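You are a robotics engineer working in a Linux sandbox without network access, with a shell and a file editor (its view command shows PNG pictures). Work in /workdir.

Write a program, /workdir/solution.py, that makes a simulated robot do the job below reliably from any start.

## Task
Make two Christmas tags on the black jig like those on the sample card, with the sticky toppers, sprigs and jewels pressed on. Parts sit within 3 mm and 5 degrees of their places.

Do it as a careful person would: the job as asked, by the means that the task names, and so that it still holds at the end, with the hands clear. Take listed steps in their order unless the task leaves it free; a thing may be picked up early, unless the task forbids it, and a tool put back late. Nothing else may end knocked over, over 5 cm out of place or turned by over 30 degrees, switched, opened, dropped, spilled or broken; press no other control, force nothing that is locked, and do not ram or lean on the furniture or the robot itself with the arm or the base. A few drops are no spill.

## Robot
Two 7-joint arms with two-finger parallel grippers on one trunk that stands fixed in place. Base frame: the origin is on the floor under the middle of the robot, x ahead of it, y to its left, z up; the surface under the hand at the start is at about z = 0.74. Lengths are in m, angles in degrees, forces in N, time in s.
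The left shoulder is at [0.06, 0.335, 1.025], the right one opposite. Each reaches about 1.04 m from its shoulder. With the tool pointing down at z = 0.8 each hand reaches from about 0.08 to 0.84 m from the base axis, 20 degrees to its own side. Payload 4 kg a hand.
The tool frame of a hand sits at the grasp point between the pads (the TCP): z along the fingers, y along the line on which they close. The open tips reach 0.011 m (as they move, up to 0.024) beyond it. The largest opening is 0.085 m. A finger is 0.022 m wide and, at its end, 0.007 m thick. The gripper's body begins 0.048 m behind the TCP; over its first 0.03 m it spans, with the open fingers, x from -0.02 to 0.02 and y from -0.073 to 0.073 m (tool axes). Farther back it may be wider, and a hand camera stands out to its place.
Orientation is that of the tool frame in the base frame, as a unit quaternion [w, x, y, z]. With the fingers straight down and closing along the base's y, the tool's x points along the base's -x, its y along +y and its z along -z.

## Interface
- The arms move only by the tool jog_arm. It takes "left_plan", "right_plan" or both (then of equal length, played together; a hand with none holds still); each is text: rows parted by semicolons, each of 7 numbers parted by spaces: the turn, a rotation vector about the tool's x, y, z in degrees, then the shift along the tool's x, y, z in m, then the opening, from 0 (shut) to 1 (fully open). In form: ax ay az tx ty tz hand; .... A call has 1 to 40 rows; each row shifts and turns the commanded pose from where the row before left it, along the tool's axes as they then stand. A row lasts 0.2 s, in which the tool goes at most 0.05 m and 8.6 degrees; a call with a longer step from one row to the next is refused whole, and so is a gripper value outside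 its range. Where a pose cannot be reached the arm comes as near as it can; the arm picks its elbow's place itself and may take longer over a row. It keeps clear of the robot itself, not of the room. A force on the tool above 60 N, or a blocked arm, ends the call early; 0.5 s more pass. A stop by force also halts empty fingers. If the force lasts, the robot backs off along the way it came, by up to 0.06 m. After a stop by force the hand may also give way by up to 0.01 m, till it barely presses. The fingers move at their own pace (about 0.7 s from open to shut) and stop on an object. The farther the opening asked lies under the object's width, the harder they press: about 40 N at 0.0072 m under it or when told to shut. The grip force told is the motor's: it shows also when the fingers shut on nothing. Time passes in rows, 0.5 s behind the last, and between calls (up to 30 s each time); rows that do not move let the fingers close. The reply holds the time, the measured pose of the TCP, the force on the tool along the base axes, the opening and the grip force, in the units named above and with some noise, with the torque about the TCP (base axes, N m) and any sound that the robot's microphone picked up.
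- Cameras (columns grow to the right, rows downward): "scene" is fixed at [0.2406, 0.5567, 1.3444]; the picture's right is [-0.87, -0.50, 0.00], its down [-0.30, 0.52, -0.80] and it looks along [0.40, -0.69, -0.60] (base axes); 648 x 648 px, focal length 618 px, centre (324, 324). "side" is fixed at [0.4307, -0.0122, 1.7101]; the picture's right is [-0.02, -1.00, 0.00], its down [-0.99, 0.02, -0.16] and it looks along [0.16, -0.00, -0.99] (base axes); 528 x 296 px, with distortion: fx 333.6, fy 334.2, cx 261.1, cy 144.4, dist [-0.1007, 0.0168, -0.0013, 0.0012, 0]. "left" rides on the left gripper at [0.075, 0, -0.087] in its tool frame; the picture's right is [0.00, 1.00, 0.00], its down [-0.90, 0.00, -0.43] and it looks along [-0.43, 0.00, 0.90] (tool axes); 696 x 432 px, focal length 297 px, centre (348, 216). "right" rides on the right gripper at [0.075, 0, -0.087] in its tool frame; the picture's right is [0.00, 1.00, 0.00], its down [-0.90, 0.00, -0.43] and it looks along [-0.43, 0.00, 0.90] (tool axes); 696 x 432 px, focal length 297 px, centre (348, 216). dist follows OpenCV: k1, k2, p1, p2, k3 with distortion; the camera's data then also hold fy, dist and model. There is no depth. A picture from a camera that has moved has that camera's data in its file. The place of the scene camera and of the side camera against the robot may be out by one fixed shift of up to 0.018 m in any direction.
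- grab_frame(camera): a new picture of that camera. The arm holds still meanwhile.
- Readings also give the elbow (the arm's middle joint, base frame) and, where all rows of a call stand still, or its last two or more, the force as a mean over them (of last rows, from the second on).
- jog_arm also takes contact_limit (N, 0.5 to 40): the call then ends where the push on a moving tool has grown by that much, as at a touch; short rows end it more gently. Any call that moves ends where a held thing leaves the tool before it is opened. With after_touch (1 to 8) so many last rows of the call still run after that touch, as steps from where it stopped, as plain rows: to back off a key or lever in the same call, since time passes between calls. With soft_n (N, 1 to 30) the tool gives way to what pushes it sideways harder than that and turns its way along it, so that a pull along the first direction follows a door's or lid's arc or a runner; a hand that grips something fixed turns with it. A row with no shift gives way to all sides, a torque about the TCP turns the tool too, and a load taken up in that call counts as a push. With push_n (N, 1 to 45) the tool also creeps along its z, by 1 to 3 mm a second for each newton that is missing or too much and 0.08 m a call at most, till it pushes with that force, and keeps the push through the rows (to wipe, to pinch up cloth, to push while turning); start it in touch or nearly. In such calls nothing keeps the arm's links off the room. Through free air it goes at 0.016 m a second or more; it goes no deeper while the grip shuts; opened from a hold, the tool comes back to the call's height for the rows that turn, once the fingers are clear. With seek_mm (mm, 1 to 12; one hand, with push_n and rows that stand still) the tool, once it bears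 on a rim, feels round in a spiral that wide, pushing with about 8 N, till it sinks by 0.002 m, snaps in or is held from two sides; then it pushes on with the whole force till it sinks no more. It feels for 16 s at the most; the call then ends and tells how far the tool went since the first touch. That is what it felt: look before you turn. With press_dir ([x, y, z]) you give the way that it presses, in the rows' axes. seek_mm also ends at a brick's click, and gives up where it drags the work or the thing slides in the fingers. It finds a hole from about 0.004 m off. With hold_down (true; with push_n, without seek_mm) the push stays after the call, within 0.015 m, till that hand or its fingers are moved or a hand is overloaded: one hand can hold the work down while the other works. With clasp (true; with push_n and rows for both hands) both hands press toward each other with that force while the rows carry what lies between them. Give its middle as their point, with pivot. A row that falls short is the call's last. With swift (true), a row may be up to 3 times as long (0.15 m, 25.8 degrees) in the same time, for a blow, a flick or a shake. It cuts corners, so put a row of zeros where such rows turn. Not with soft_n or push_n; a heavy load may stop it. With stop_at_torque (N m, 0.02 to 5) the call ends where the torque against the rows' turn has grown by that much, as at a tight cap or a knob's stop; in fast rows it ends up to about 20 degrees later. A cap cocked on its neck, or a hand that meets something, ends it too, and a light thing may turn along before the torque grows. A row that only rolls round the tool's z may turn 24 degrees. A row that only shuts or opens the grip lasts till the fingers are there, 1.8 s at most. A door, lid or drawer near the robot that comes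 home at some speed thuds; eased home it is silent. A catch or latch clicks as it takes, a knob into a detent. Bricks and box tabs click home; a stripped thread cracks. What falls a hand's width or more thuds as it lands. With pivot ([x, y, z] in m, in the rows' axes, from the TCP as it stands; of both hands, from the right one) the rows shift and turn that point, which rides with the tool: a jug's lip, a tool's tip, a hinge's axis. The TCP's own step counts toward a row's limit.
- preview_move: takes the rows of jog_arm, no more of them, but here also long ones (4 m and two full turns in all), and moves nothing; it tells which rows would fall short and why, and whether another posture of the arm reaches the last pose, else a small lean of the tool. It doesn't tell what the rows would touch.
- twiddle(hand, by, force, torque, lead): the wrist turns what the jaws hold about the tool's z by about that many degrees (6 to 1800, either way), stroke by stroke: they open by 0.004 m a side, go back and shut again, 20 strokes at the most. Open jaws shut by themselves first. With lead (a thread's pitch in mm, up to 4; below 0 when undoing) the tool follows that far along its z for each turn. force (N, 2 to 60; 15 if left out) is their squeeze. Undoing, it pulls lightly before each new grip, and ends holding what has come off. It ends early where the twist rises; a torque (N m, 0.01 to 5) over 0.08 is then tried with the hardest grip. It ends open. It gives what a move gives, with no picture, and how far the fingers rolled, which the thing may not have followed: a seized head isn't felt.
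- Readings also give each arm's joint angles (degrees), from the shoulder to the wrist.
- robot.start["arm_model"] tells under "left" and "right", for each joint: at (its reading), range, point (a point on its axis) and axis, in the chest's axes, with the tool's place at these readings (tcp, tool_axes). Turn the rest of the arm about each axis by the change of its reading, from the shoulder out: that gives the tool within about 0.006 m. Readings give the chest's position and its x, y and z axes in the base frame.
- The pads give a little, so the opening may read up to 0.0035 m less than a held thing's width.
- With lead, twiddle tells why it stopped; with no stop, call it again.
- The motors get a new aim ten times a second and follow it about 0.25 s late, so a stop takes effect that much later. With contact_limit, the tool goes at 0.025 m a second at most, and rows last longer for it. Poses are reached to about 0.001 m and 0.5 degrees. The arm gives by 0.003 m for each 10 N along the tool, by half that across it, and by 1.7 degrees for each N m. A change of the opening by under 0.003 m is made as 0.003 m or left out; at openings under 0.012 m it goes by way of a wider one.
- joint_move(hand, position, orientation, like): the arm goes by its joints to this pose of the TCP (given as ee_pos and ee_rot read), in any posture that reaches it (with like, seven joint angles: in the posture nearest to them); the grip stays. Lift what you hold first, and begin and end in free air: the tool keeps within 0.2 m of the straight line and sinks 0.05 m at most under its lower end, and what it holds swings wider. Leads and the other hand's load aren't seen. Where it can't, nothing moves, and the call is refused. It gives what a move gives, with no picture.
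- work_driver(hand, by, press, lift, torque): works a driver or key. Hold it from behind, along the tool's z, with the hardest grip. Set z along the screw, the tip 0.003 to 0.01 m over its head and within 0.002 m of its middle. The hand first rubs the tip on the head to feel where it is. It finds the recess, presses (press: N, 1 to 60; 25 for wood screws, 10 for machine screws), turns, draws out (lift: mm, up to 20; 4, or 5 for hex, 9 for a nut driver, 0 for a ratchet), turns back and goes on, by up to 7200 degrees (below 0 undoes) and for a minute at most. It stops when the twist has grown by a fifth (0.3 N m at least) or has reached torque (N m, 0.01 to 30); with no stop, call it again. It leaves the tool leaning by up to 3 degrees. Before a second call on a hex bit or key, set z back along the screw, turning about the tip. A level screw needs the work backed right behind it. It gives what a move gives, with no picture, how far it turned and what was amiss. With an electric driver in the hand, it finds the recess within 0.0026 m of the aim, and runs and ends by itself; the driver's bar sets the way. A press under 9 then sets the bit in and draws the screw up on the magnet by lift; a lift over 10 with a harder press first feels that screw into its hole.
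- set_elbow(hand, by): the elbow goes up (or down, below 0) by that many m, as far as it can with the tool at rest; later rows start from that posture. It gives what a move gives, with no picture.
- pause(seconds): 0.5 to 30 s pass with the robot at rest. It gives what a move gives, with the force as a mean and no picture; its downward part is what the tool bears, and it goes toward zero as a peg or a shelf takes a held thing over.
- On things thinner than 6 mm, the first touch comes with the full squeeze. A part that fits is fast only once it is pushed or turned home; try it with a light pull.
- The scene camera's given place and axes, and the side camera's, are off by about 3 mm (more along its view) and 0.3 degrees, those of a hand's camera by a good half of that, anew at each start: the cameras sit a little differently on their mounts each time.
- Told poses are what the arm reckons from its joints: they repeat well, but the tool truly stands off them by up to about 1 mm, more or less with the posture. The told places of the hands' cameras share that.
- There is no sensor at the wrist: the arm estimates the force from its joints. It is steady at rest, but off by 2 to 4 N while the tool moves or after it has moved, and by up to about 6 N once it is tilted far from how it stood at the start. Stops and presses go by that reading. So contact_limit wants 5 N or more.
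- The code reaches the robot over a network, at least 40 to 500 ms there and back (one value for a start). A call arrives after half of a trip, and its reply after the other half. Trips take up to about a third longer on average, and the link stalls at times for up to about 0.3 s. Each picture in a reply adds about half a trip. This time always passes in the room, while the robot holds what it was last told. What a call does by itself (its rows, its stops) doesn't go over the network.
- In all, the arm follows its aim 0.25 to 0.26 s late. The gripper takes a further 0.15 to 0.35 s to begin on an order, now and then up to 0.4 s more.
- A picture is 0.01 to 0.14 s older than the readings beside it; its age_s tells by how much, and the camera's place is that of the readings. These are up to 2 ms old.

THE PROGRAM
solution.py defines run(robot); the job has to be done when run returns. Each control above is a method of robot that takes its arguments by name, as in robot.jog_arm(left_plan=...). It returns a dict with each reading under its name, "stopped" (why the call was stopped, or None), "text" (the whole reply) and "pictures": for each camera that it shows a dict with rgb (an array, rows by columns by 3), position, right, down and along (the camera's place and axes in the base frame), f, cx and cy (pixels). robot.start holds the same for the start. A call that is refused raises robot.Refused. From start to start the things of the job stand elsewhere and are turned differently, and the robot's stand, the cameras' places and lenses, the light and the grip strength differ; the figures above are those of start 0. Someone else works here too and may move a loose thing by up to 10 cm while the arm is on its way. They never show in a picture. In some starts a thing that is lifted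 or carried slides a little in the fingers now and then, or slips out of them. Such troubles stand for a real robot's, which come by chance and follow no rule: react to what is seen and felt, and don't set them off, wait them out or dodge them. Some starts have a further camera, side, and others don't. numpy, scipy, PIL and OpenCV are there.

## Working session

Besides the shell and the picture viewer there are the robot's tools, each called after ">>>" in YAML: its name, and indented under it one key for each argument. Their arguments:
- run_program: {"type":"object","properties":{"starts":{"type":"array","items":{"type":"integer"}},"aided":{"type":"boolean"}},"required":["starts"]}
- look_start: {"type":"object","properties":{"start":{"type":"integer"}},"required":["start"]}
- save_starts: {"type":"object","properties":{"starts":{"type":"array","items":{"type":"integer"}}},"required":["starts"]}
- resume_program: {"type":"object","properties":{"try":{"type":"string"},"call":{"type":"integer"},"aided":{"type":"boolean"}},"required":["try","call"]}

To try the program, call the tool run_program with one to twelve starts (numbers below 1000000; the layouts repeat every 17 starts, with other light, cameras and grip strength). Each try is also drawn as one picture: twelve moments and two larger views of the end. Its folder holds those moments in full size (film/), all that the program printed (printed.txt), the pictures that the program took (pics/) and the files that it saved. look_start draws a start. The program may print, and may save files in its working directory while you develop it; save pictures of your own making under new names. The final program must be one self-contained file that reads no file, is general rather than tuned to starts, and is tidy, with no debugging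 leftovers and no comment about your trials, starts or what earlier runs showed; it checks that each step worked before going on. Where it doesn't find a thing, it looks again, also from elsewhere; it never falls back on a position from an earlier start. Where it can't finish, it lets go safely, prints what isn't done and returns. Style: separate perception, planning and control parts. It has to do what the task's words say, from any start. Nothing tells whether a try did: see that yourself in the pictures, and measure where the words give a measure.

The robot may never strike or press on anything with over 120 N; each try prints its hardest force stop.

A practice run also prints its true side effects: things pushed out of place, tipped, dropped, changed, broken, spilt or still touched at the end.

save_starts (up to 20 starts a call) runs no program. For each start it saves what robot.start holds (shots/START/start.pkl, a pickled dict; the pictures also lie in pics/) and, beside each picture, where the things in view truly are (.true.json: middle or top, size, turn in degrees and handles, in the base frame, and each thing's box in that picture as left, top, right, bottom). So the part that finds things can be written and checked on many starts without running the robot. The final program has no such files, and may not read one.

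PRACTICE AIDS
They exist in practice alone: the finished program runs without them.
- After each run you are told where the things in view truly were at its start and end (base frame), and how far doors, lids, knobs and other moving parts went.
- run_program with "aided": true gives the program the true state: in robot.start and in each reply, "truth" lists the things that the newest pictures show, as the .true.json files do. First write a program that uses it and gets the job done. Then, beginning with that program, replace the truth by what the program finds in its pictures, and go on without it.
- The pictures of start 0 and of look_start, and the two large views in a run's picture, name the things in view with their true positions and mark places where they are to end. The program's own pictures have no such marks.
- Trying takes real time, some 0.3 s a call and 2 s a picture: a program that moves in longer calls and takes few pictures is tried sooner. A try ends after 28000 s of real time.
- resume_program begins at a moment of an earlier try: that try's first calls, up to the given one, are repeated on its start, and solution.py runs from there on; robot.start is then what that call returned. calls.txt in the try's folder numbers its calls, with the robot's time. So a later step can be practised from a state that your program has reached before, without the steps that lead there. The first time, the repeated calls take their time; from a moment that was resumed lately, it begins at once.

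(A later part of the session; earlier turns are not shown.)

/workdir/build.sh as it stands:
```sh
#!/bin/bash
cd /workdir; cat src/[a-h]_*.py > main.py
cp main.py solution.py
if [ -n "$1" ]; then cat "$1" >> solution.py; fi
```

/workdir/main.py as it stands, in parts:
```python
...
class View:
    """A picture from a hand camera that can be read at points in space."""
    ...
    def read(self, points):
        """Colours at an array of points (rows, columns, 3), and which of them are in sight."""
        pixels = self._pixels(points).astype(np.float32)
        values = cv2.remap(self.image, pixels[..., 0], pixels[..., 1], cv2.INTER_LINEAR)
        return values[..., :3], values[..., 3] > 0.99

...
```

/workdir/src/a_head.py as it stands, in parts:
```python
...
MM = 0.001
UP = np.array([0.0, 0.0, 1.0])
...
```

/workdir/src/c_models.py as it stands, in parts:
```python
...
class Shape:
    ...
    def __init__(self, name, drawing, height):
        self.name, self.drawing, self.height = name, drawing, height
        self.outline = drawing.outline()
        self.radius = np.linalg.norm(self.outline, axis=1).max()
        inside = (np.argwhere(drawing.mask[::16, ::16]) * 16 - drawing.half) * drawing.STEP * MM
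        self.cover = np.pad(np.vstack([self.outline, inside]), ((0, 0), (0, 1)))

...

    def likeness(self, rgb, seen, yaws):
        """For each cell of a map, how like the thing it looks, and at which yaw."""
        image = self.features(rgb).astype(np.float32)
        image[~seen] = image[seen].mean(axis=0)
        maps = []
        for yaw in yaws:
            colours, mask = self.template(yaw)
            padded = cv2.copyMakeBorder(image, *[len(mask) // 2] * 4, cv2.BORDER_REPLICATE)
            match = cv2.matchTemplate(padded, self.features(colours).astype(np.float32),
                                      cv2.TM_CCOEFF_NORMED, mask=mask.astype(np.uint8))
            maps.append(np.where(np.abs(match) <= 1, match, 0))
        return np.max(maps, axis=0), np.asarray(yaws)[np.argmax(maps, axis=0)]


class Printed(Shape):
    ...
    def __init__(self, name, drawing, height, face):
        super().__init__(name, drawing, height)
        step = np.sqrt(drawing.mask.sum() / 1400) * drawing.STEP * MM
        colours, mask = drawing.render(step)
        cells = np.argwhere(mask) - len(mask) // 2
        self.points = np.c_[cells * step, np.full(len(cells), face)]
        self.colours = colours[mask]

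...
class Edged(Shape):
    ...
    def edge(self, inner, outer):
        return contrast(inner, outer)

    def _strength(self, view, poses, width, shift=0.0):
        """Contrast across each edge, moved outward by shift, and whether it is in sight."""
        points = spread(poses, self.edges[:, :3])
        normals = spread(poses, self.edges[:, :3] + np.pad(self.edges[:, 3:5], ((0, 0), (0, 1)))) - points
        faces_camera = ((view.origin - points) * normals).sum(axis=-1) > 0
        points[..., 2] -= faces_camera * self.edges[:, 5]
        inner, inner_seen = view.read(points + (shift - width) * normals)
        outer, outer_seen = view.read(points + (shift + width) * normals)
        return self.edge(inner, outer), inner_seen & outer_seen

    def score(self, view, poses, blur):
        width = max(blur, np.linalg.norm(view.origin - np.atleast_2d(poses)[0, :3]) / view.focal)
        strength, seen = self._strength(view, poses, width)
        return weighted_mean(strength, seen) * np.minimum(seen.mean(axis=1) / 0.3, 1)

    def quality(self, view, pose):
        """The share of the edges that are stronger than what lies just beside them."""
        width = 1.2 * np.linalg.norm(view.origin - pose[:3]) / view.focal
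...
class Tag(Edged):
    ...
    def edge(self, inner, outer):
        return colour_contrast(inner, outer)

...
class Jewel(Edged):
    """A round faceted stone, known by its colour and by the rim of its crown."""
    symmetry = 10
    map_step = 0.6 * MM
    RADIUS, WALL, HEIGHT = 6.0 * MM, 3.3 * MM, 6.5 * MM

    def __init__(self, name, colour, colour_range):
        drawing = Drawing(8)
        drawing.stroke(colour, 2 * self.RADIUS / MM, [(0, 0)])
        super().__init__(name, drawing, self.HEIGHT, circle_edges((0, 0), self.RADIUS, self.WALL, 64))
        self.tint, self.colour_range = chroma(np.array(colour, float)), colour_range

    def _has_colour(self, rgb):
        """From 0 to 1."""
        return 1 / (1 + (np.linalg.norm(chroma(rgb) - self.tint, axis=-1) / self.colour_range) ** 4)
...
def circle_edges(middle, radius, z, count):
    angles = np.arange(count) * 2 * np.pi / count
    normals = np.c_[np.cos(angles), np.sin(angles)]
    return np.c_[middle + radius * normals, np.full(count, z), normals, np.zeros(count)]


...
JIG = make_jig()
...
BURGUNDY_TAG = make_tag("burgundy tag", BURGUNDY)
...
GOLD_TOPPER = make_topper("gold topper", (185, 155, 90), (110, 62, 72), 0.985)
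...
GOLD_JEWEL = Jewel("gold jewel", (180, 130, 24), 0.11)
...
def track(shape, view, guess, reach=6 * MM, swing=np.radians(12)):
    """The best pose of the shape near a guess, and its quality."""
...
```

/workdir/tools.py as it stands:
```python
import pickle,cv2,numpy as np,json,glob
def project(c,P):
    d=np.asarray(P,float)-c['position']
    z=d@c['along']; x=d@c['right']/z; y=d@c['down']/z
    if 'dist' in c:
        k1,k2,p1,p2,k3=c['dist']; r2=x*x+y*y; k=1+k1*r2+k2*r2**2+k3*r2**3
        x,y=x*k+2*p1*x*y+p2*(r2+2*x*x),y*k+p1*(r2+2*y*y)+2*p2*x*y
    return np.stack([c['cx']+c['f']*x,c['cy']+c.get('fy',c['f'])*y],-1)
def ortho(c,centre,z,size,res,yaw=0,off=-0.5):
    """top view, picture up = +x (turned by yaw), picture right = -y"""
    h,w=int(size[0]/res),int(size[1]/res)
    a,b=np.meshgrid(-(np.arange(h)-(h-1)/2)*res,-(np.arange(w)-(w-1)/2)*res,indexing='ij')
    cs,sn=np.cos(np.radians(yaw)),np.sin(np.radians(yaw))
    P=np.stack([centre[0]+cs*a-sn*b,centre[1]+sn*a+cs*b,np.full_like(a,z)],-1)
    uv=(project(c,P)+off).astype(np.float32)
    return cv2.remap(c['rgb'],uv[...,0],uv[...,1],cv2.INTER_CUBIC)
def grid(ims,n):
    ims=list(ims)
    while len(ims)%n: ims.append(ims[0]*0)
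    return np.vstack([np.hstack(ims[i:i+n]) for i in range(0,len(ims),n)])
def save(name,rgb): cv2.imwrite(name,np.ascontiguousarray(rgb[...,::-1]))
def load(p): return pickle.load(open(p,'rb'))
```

View /workdir/tmp/m.png

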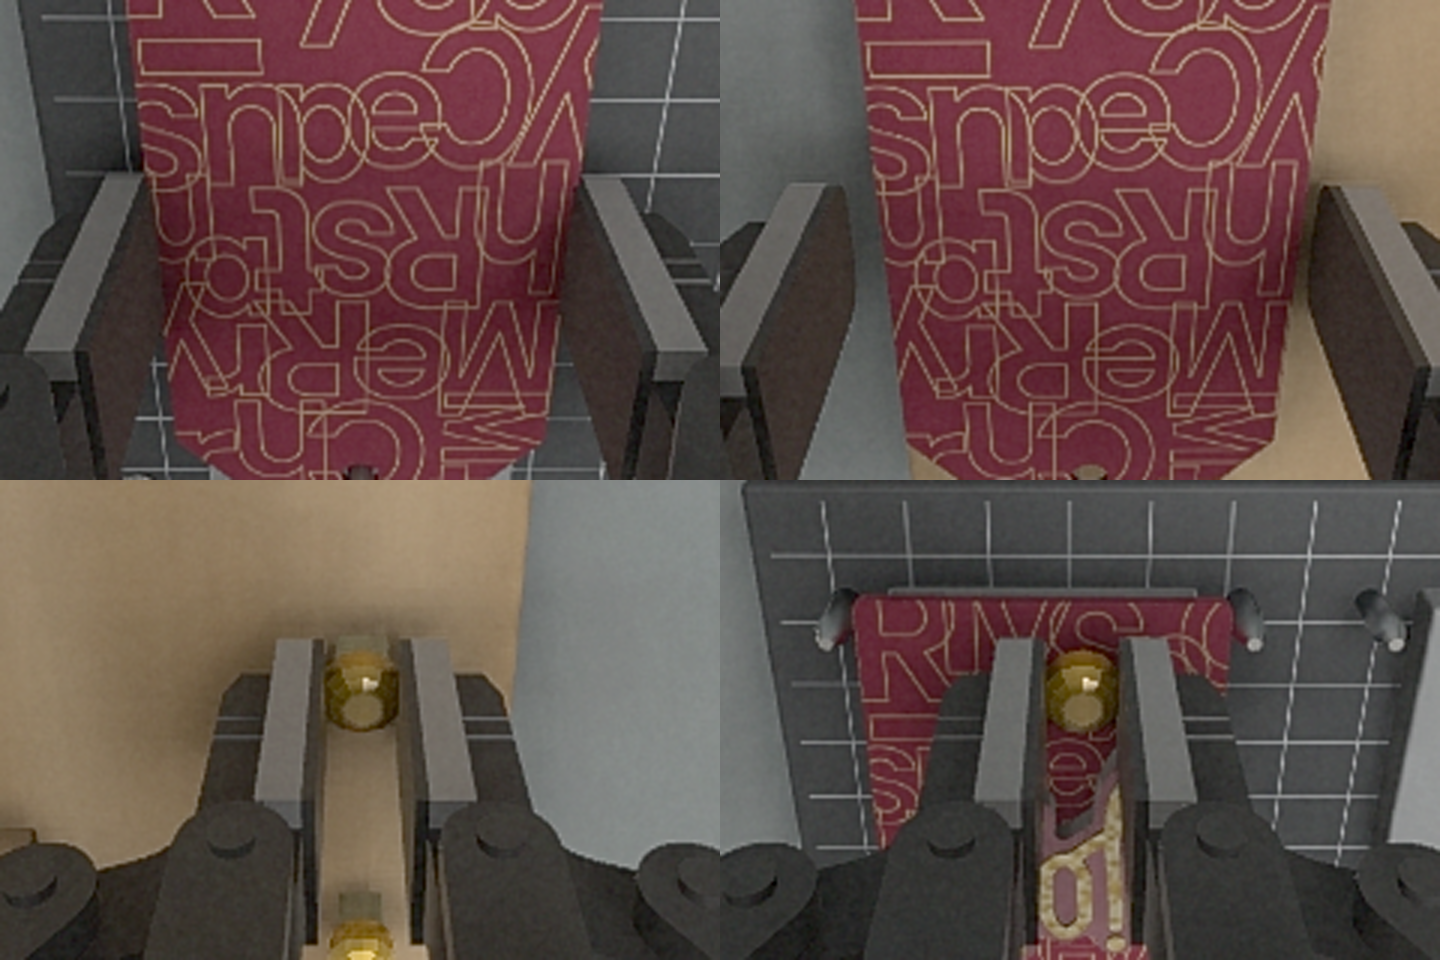

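```bash
cd /workdir && python - <<'E'
import sys; sys.path.insert(0,'/workdir')
from tools import *
from scipy.spatial.transform import Rotation as Rot
ims=[]
for st in [1,2,3,4,5,7,10,11,15,16]:
    s=load(f'shots/{st}/start.pkl'); c=s['pictures']['scene']
    c={k:np.array(v) if isinstance(v,list) else v for k,v in c.items()}
    best=None
    for h in ('left','right'):
        p=np.array(s[h+'_ee_pos']); uv=project(c,p); d=np.linalg.norm(p-c['position'])
        if 70<uv[0]<570 and 70<uv[1]<570 and (best is None or d<best[0]): best=(d,uv)
    if best is None: continue
    u,v=best[1].astype(int); print(st,best,c['position'])
    im=(255*(c['rgb']/255)**.5).astype(np.uint8)[v-70:v+50,u-70:u+70]
    ims.append(cv2.resize(im,None,fx=3.5,fy=3.5,interpolation=cv2.INTER_CUBIC))
save('tmp/m.png',grid(ims[:9],3))
E
```

```text
1 (np.float64(0.5308263086924007), array([536.00195742, 366.87778694])) [0.4024 0.5346 1.4876]
2 (np.float64(0.6113216583763411), array([270.35136558, 293.07187017])) [ 0.4694 -0.6796  1.4183]
3 (np.float64(0.5531919196806837), array([431.83683912, 306.07699277])) [0.4519 0.6673 1.3865]
4 (np.float64(0.9349544053054138), array([300.87560849, 292.03939884])) [ 0.1457 -1.0663  1.5285]
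5 (np.float64(0.5348254388115808), array([278.52913722, 301.9211634 ])) [0.3262 0.6977 1.3038]
7 (np.float64(0.9630120923436009), array([253.27535675, 320.1994921 ])) [ 0.7823 -0.8202  1.7171]
10 (np.float64(0.5103100038212066), array([256.29515874, 373.34742642])) [ 0.3287 -0.5008  1.4412]
11 (np.float64(0.9040258292770179), array([339.07048922, 273.5640023 ])) [ 0.13   -0.9565  1.5044]
15 (np.float64(1.3307145787132566), array([266.00179201, 381.5145161 ])) [-0.2133  0.954   1.9715]
16 (np.float64(0.5444662248477861), array([221.04774126, 265.28766958])) [ 0.4903 -0.7401  1.3556]
```

View /workdir/tmp/m.png

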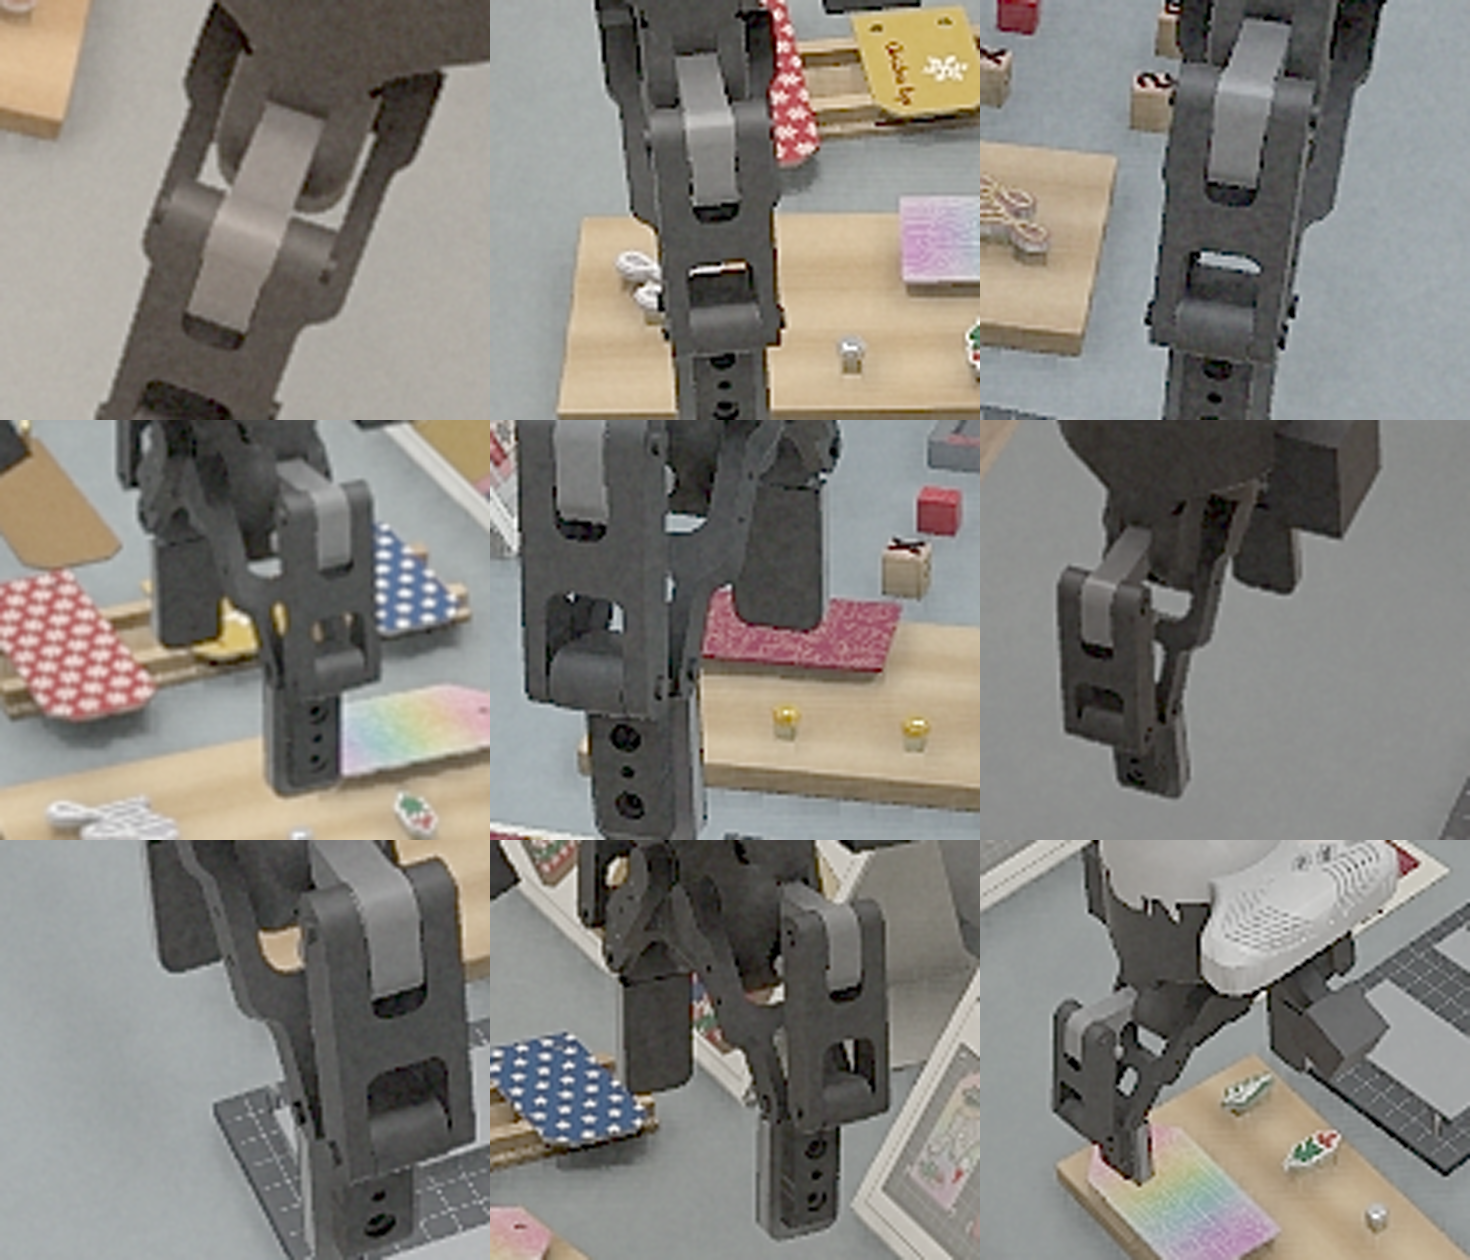

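```bash
cd /workdir && python - <<'E'
import json,glob,collections,numpy as np
names=collections.defaultdict(list)
for st in range(17):
    for f in glob.glob(f'shots/{st}/pics/*.true.json'):
        t=json.load(open(f)); t=t if isinstance(t,list) else t.get('things',t)
        for o in t: names[o['name']].append((st,*o.get('centre',[0,0,0]),o.get('foot_top_z',[0,0])[1]))
for n,v in names.items():
    v=np.array(v); print('%-32s'%n,len(set(v[:,0])),'x %.2f %.2f y %.2f %.2f top %.3f'%(v[:,1].min(),v[:,1].max(),v[:,2].min(),v[:,2].max(),v[:,4].max()))
E
cat > tmp/t2.py <<'E'
import sys,time; sys.path.insert(0,'.')
from main import *
from tools import load,save,grid
def mk(n):
    d=load(f'runs/006_start11/{n}.pkl');s=d['state'];q=s['right_ee_rot']
    return View(d['pictures']['right'],(np.array(s['right_ee_pos']),Rotation.from_quat(q[1:]+q[:1]).as_matrix()),s['right_grip_width'],E)
V=load('tmp/v11.pkl'); d=load('runs/004_start11/jig_0.pkl'); E=np.diag([-1,1,-1])@(np.array(V['jig_0']['position'])-d['pictures']['right']['position']); print(E)
def fmt(p): return '%.1f %.1f %.1f %.1f'%(*(p[:3]*1e3),np.degrees(p[3]))
for n,g in [('gold jewel_pre',(0.581,-0.194,0.762)),('gold jewel_grip',(0.581,-0.194,0.762)),('gold jewel_over',(0.484,-0.062,0.7634)),('gold jewel_after',(0.484,-0.062,0.758))]:
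    v=mk(n);p,q=track(GOLD_JEWEL,v,np.r_[g,0]);print(n,fmt(p),q,v.tool[0],(p[:3]-v.tool[0])*1e3)
    if 'over' in n or 'after' in n: p,q=track(BURGUNDY_TAG,v,np.r_[0.525,-0.068,0.756,0]);print('   tag',fmt(p),q)
for n,g in [('gold joy_pre',(0.508,-0.237,0.762)),('gold joy_grip',(0.508,-0.237,0.762)),('gold joy_over',(0.521,-0.068,0.768)),('gold joy_after',(0.521,-0.068,0.758))]:
    v=mk(n);p,q=track(GOLD_TOPPER,v,np.r_[g,0]);print(n,fmt(p),q,v.tool[0],(p[:3]-v.tool[0])*1e3)
    if 'over' in n or 'after' in n: p,q=track(BURGUNDY_TAG,v,np.r_[0.525,-0.068,0.756,0]);print('   tag',fmt(p),q)
v=mk('tag_over');p,q=track(BURGUNDY_TAG,v,np.r_[0.525,-0.068,0.768,0]);print(fmt(p),q);p,q=track(JIG,v,np.r_[0.525,-0.025,0.74,0]);print(fmt(p),q)
E
python tmp/t2.py
python - <<'E'
p='/workdir/src/c_models.py'; s=open(p).read()
s=s.replace('''        super().__init__(name, drawing, self.HEIGHT, circle_edges((0, 0), self.RADIUS, self.WALL, 64))
''','''        rim = circle_edges((0, 0), self.RADIUS, self.WALL, 64)
        rim[1::2, 5] = self.WALL  # the wall mirrors its surroundings in some lights and not in others
        super().__init__(name, drawing, self.HEIGHT, rim)
''')
open(p,'w').write(s)
E
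./build.sh; python tmp/t2.py | head -8;  python tmp/t1.py | grep -A6 jewel
```

```text
thick rainbow tag                17 x 0.56 0.75 y 0.08 0.29 top 0.764
white joy topper                 17 x 0.42 0.60 y 0.06 0.27 top 0.767
fir sprig                        17 x 0.61 0.78 y 0.01 0.22 top 0.767
berry sprig                      17 x 0.55 0.73 y 0.01 0.22 top 0.767
silver jewel                     17 x 0.50 0.67 y 0.01 0.22 top 0.769
thick burgundy tag               17 x 0.60 0.79 y -0.36 -0.15 top 0.764
gold joy topper                  17 x 0.46 0.64 y -0.30 -0.12 top 0.767
gold jewel                       17 x 0.53 0.82 y -0.29 -0.08 top 0.769
letter s block                   17 x 0.49 0.65 y -0.44 -0.24 top 0.765
letter r block                   9 x 0.49 0.65 y -0.46 -0.30 top 0.765
letter x block                   10 x 0.57 0.68 y -0.39 -0.24 top 0.765
burgundy trimmings board         16 x 0.54 0.73 y -0.31 -0.13 top 0.762
red wedge                        3 x 0.57 0.68 y -0.41 -0.35 top 0.760
letter e block                   3 x 0.66 0.70 y -0.34 -0.29 top 0.765
rainbow trimmings board          14 x 0.50 0.68 y 0.05 0.26 top 0.762
red album page                   14 x 0.51 0.66 y 0.23 0.43 top 0.758
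gold album cover                 9 x 0.59 0.74 y 0.23 0.43 top 0.758
page rest                        7 x 0.59 0.69 y 0.23 0.43 top 0.756
[ 0.00155542 -0.00179445  0.00016979]
gold jewel_pre 579.1 -195.3 762.0 0.0 0.5645161290322581 [ 0.5809 -0.1929  0.7877] [ -1.775   -2.4125 -25.7   ]
gold jewel_grip 578.8 -194.6 762.0 0.0 0.4857142857142857 [ 0.5813 -0.1936  0.7875] [ -2.4875  -0.9625 -25.5   ]
gold jewel_over 481.8 -61.6 763.4 0.0 0.5588235294117647 [ 0.4838 -0.0614  0.7891] [ -1.9875  -0.1625 -25.7   ]
   tag 525.4 -68.2 756.0 -0.8 0.937984496124031
gold jewel_after 482.3 -59.9 758.0 0.0 0.921875 [ 0.485  -0.0615  0.8002] [ -2.6875   1.5625 -42.2   ]
   tag 524.2 -68.6 756.0 0.0 0.9325153374233128
gold joy_pre 506.7 -236.8 762.0 0.9 0.7446416020393372 [ 0.5189 -0.241   0.7852] [-12.2125   4.25   -23.2   ]
gold joy_grip 506.9 -237.4 762.0 1.0 0.657336413860321 [ 0.5188 -0.241   0.7851] [-11.925   3.625 -23.1  ]
gold joy_over 520.6 -67.4 768.0 -1.0 0.6687806844711304 [ 0.5327 -0.0715  0.7913] [-12.075   4.125 -23.3  ]
   tag 525.1 -68.3 756.0 -0.0 0.897119341563786
gold joy_after 520.7 -67.2 758.0 -1.9 0.7577163577079773 [ 0.5326 -0.072   0.7981] [-11.9125   4.75   -40.1   ]
   tag 525.1 -67.8 756.0 -0.6 0.9416342412451362
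524.1 -67.8 768.0 0.1 0.946360153256705
522.8 -25.2 740.0 -0.0 0.6186556927297668
[ 0.00155542 -0.00179445  0.00016979]
gold jewel_pre 580.9 -194.4 762.0 0.0 0.703125 [ 0.5809 -0.1929  0.7877] [  0.0375  -1.5375 -25.7   ]
gold jewel_grip 580.8 -193.9 762.0 0.0 0.7714285714285715 [ 0.5813 -0.1936  0.7875] [ -0.4875  -0.3375 -25.5   ]
gold jewel_over 483.8 -61.6 763.4 0.0 0.6764705882352942 [ 0.4838 -0.0614  0.7891] [ -0.05   -0.225 -25.7  ]
   tag 525.4 -68.2 756.0 -0.8 0.937984496124031
gold jewel_after 483.5 -59.9 758.0 0.0 0.609375 [ 0.485  -0.0615  0.8002] [ -1.5     1.625 -42.2  ]
   tag 524.2 -68.6 756.0 0.0 0.9325153374233128
gold joy_pre 506.7 -236.8 762.0 0.9 0.7446416020393372 [ 0.5189 -0.241   0.7852] [-12.2125   4.25   -23.2   ]
silver jewel (0.498, 0.114, 0.762)
   berry_0 498.1 114.6 762.0 0.0 [0.52, 0.32, 0.17] | freez 496.4 113.1 750.8 0.0 0.1s
   berry_90 475.1 74.3 762.0 0.0 [0.8, 0.61, 0.19] | freez 472.7 72.3 758.5 0.0 0.1s
   berry_180 497.2 114.5 762.0 0.0 [0.62, 0.36, 0.19] | freez 491.6 113.7 755.5 0.0 0.1s
   berry_270 497.4 114.7 762.0 0.0 [0.62, 0.19, 0.19] | freez 493.2 116.8 754.4 0.0 0.1s
   joint 497.5 114.4 762.3 0.0
gold jewel (0.581, -0.194, 0.762)
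   gj_0 580.7 -194.2 762.0 0.0 [0.77] | freez 583.3 -194.1 755.4 0.0 0.1s
   gj_90 580.8 -194.2 762.0 0.0 [0.84] | freez 580.8 -196.2 757.1 0.0 0.1s
   gj_180 580.5 -194.0 762.0 0.0 [0.72] | freez 578.6 -194.1 757.4 0.0 0.1s
   gj_270 580.6 -193.7 762.0 0.0 [0.84] | freez 580.5 -192.7 759.4 0.0 0.1s
   joint 580.7 -194.1 762.2 0.0
burgundy tag (0.69, -0.065, 0.742)
--
silver jewel (0.66, 0, 0.744)
   sr_90 659.5 0.4 744.0 0.0 [0.45, 0.3, 0.23] | freez 659.5 0.4 744.0 0.0 0.1s
   sr_180 659.1 0.5 744.0 0.0 [0.77, 0.33, 0.28] | freez 660.3 0.8 746.1 0.0 0.1s
   joint 660.3 0.8 746.1 0.0
[('649.5 -61.5 744.0 0.0', 0.94), ('661.7 -84.7 744.0 0.0', 0.81), ('722.0 -53.3 744.0 0.0', 0.81)]
[('661.4 -85.0 744.0 0.0', 0.88), ('721.7 -53.5 744.0 0.0', 0.86), ('649.4 -61.6 744.0 0.0', 0.83)]
[('721.6 -53.3 744.0 0.0', 0.77), ('649.5 -61.4 744.0 0.0', 0.73), ('660.8 -84.9 744.0 0.0', 0.66)]
```

```bash
cd /workdir && python - <<'E'
p='/workdir/src/c_models.py'; s=open(p).read()
s=s.replace('''        rim = circle_edges((0, 0), self.RADIUS, self.WALL, 64)
        rim[1::2, 5] = self.WALL  # the wall mirrors its surroundings in some lights and not in others
        super().__init__(name, drawing, self.HEIGHT, rim)
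''','''        super().__init__(name, drawing, self.HEIGHT, circle_edges((0, 0), self.RADIUS, self.WALL, 64))
''')
s=s.replace('''    RADIUS, WALL, HEIGHT = 6.0 * MM, 3.3 * MM, 6.5 * MM
''','''    RADIUS, WALL, HEIGHT = 6.0 * MM, 3.3 * MM, 6.5 * MM
    PROFILE = np.array([(RADIUS, 0), (RADIUS, WALL), (4.6 * MM, 5.3 * MM), (2.85 * MM, HEIGHT)])
''')
s=s.replace('''    def likeness(self, rgb, seen, yaws):
        ring =''','''    def _strength(self, view, poses, width, shift=0.0):
        """The wall mirrors its surroundings in some lights, so the outline with it or without it may show."""
        places = np.atleast_2d(poses)[:, None, :3]
        ray = places[0, 0] - view.origin
        normals = np.pad(self.edges[:, 3:5], ((0, 0), (0, 1)))
        spans = self.PROFILE[:, 0] - np.outer(normals @ ray / ray[2], self.PROFILE[:, 1])
        strengths, in_sight = [], True
        for lowest in (0, 1):
            radius, z = self.PROFILE[lowest + np.argmax(spans[:, lowest:], axis=1)].T
            points = places + radius[:, None] * normals + z[:, None] * UP
            strength, seen = self._across(view, points + shift * normals, width * normals)
            strengths.append(strength)
            in_sight &= seen
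        return np.maximum(*strengths), in_sight

    def likeness(self, rgb, seen, yaws):
        ring =''')
s=s.replace('''        inner, inner_seen = view.read(points + (shift - width) * normals)
        outer, outer_seen = view.read(points + (shift + width) * normals)
        return self.edge(inner, outer), inner_seen & outer_seen
''','''        return self._across(view, points + shift * normals, width * normals)

    def _across(self, view, points, steps):
        inner, inner_seen = view.read(points - steps)
        outer, outer_seen = view.read(points + steps)
        return self.edge(inner, outer), inner_seen & outer_seen
''')
open(p,'w').write(s)
E
./build.sh; python tmp/t2.py | head -7;  python tmp/t1.py | grep -A5 jewel; python tmp/t1.py | tail -4
python - <<'E'
import sys; sys.path.insert(0,'/workdir')
from tools import *
V=load('/workdir/tmp/v11.pkl')
save('/workdir/tmp/m.png',np.hstack([ortho(V['berry_90'],(0.475,0.074),0.765,(0.06,0.06),0.00015),ortho(V['berry_0'],(0.498,0.114),0.765,(0.06,0.06),0.00015)]))
E
```

```text
[ 0.00155542 -0.00179445  0.00016979]
gold jewel_pre 580.9 -194.4 762.0 0.0 0.828125 [ 0.5809 -0.1929  0.7877] [  0.0375  -1.5375 -25.7   ]
gold jewel_grip 580.8 -193.9 762.0 0.0 0.8285714285714286 [ 0.5813 -0.1936  0.7875] [ -0.4875  -0.275  -25.5   ]
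gold jewel_over 483.8 -61.5 763.4 0.0 0.8823529411764706 [ 0.4838 -0.0614  0.7891] [ -0.05  -0.1  -25.7 ]
   tag 525.4 -68.2 756.0 -0.8 0.937984496124031
gold jewel_after 482.3 -59.9 758.0 0.0 0.921875 [ 0.485  -0.0615  0.8002] [ -2.6875   1.5625 -42.2   ]
   tag 524.2 -68.6 756.0 0.0 0.9325153374233128
silver jewel (0.498, 0.114, 0.762)
   berry_0 498.1 114.6 762.0 0.0 [0.52, 0.42, 0.25] | freez 496.4 113.1 750.8 0.0 0.1s
   berry_90 475.3 74.4 762.0 0.0 [0.83, 0.75, 0.29] | freez 475.1 74.3 761.9 0.0 0.1s
   berry_180 497.2 114.4 762.0 0.0 [0.81, 0.22, 0.13] | freez 490.8 113.6 754.5 0.0 0.1s
   berry_270 497.2 114.6 762.0 0.0 [0.67, 0.17, 0.17] | freez 494.3 116.1 756.3 0.0 0.1s
   joint 497.3 114.4 762.3 0.0
gold jewel (0.581, -0.194, 0.762)
   gj_0 580.7 -194.2 762.0 0.0 [0.89] | freez 581.8 -194.1 758.8 0.0 0.1s
   gj_90 580.8 -194.2 762.0 0.0 [0.95] | freez 580.8 -195.9 758.0 0.0 0.1s
   gj_180 580.5 -194.0 762.0 0.0 [0.72] | freez 579.4 -194.1 759.2 0.0 0.1s
   gj_270 580.6 -193.6 762.0 0.0 [0.92] | freez 580.5 -193.1 760.4 0.0 0.1s
   joint 580.7 -194.1 761.9 0.0
--
silver jewel (0.66, 0, 0.744)
   sr_90 659.5 0.4 744.0 0.0 [0.56, 0.28, 0.27] | freez 659.6 0.7 744.6 0.0 0.1s
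   sr_180 659.1 0.6 744.0 0.0 [0.86, 0.36, 0.3] | freez 661.0 1.0 747.3 0.0 0.1s
   joint 659.7 0.8 745.0 0.0
[('649.5 -61.5 744.0 0.0', 0.94), ('661.7 -84.5 744.0 0.0', 0.91), ('722.1 -53.1 744.0 0.0', 0.78)]
[('721.8 -53.6 744.0 0.0', 0.92), ('649.4 -61.5 744.0 0.0', 0.91), ('661.4 -84.1 744.0 0.0', 0.89)]
[('649.5 -61.5 744.0 0.0', 0.94), ('661.7 -84.5 744.0 0.0', 0.91), ('722.1 -53.1 744.0 0.0', 0.78)]
[('721.8 -53.6 744.0 0.0', 0.92), ('649.4 -61.5 744.0 0.0', 0.91), ('661.4 -84.1 744.0 0.0', 0.89)]
[('661.8 -84.3 744.0 0.0', 0.83), ('721.6 -53.3 744.0 0.0', 0.77), ('649.7 -61.4 744.0 0.0', 0.75)]
[('661.4 -84.4 744.0 0.0', 0.94), ('649.7 -61.7 744.0 0.0', 0.78), ('721.1 -54.0 744.0 0.0', 0.77)]
```

View /workdir/tmp/m.png

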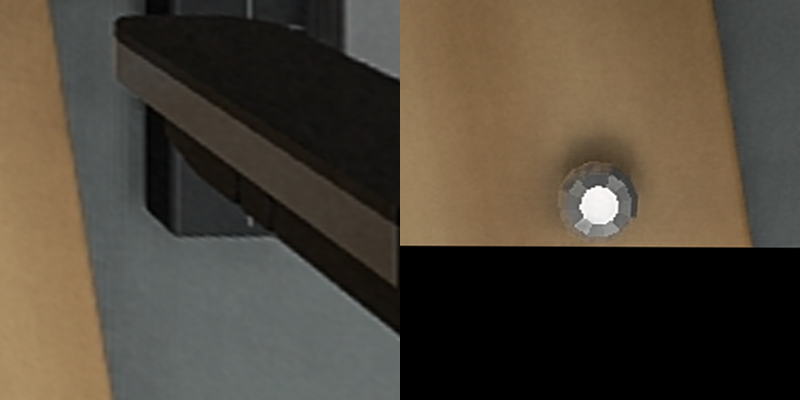

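```bash
cd /workdir && tail -14 runs/006_start11/printed.txt; python - <<'E'
import sys; sys.path.insert(0,'/workdir')
from tools import *
ims=[]
for n,z in [('gold jewel_after',0.7613),('gold jewel_over',0.7667),('gold jewel_pre',0.7653)]:
    c=load(f'/workdir/runs/006_start11/{n}.pkl')['pictures']['right']; c=dict(c); c['position']=np.array(c['position'])+[-0.00155,-0.0018,-0.0002]
    im=ortho(c,(0.484,-0.062) if 'pre' not in n else (0.581,-0.194),z,(0.04,0.04),0.0001)[:399,:399]; im=(255*(im/255)**.7).astype(np.uint8).copy()
    cv2.circle(im,(200,200),60,(0,255,0),1); ims.append(im)
save('/workdir/tmp/m.png',np.hstack(ims))
E
```

```text
      {'name': 'gold jewel', 'centre': [0.636, -0.192, 0.765], 'yaw': -88.0, 'tilt': 0, 'foot_top_z': [0.762, 0.769]}
      {'name': 'gold jewel', 'centre': [0.485, -0.061, 0.761], 'yaw': -90.0, 'tilt': 0, 'foot_top_z': [0.758, 0.764]}
rel 0.003 [0.4853, -0.0609, 0.7823] [-3.5, -3.3, 20.4] 0.012 None
      {'name': 'thick burgundy tag', 'centre': [0.526, -0.067, 0.757], 'yaw': -90.0, 'tilt': 0, 'foot_top_z': [0.756, 0.758]}
      {'name': 'gold jewel', 'centre': [0.691, -0.189, 0.765], 'yaw': -88.0, 'tilt': 0, 'foot_top_z': [0.762, 0.769]}
      {'name': 'gold jewel', 'centre': [0.636, -0.192, 0.765], 'yaw': -88.0, 'tilt': 0, 'foot_top_z': [0.762, 0.769]}
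      {'name': 'gold jewel', 'centre': [0.485, -0.061, 0.761], 'yaw': -90.0, 'tilt': 1, 'foot_top_z': [0.758, 0.765]}
rel -0.003 [0.4853, -0.0609, 0.7823] [-4.5, -4.0, 23.8] 0.012 None
grip 0.017 0.0168 0.0
rel 0.03 [0.485, -0.0615, 0.8002] [0.1, -1.4, -0.8] 0.0168 None
      {'name': 'thick burgundy tag', 'centre': [0.525, -0.068, 0.757], 'yaw': -90.0, 'tilt': 0, 'foot_top_z': [0.756, 0.758]}
      {'name': 'gold jewel', 'centre': [0.691, -0.189, 0.765], 'yaw': -88.0, 'tilt': 0, 'foot_top_z': [0.762, 0.769]}
      {'name': 'gold jewel', 'centre': [0.636, -0.192, 0.765], 'yaw': -88.0, 'tilt': 0, 'foot_top_z': [0.762, 0.769]}
      {'name': 'gold jewel', 'centre': [0.484, -0.06, 0.761], 'yaw': -90.0, 'tilt': 0, 'foot_top_z': [0.758, 0.765]}
```

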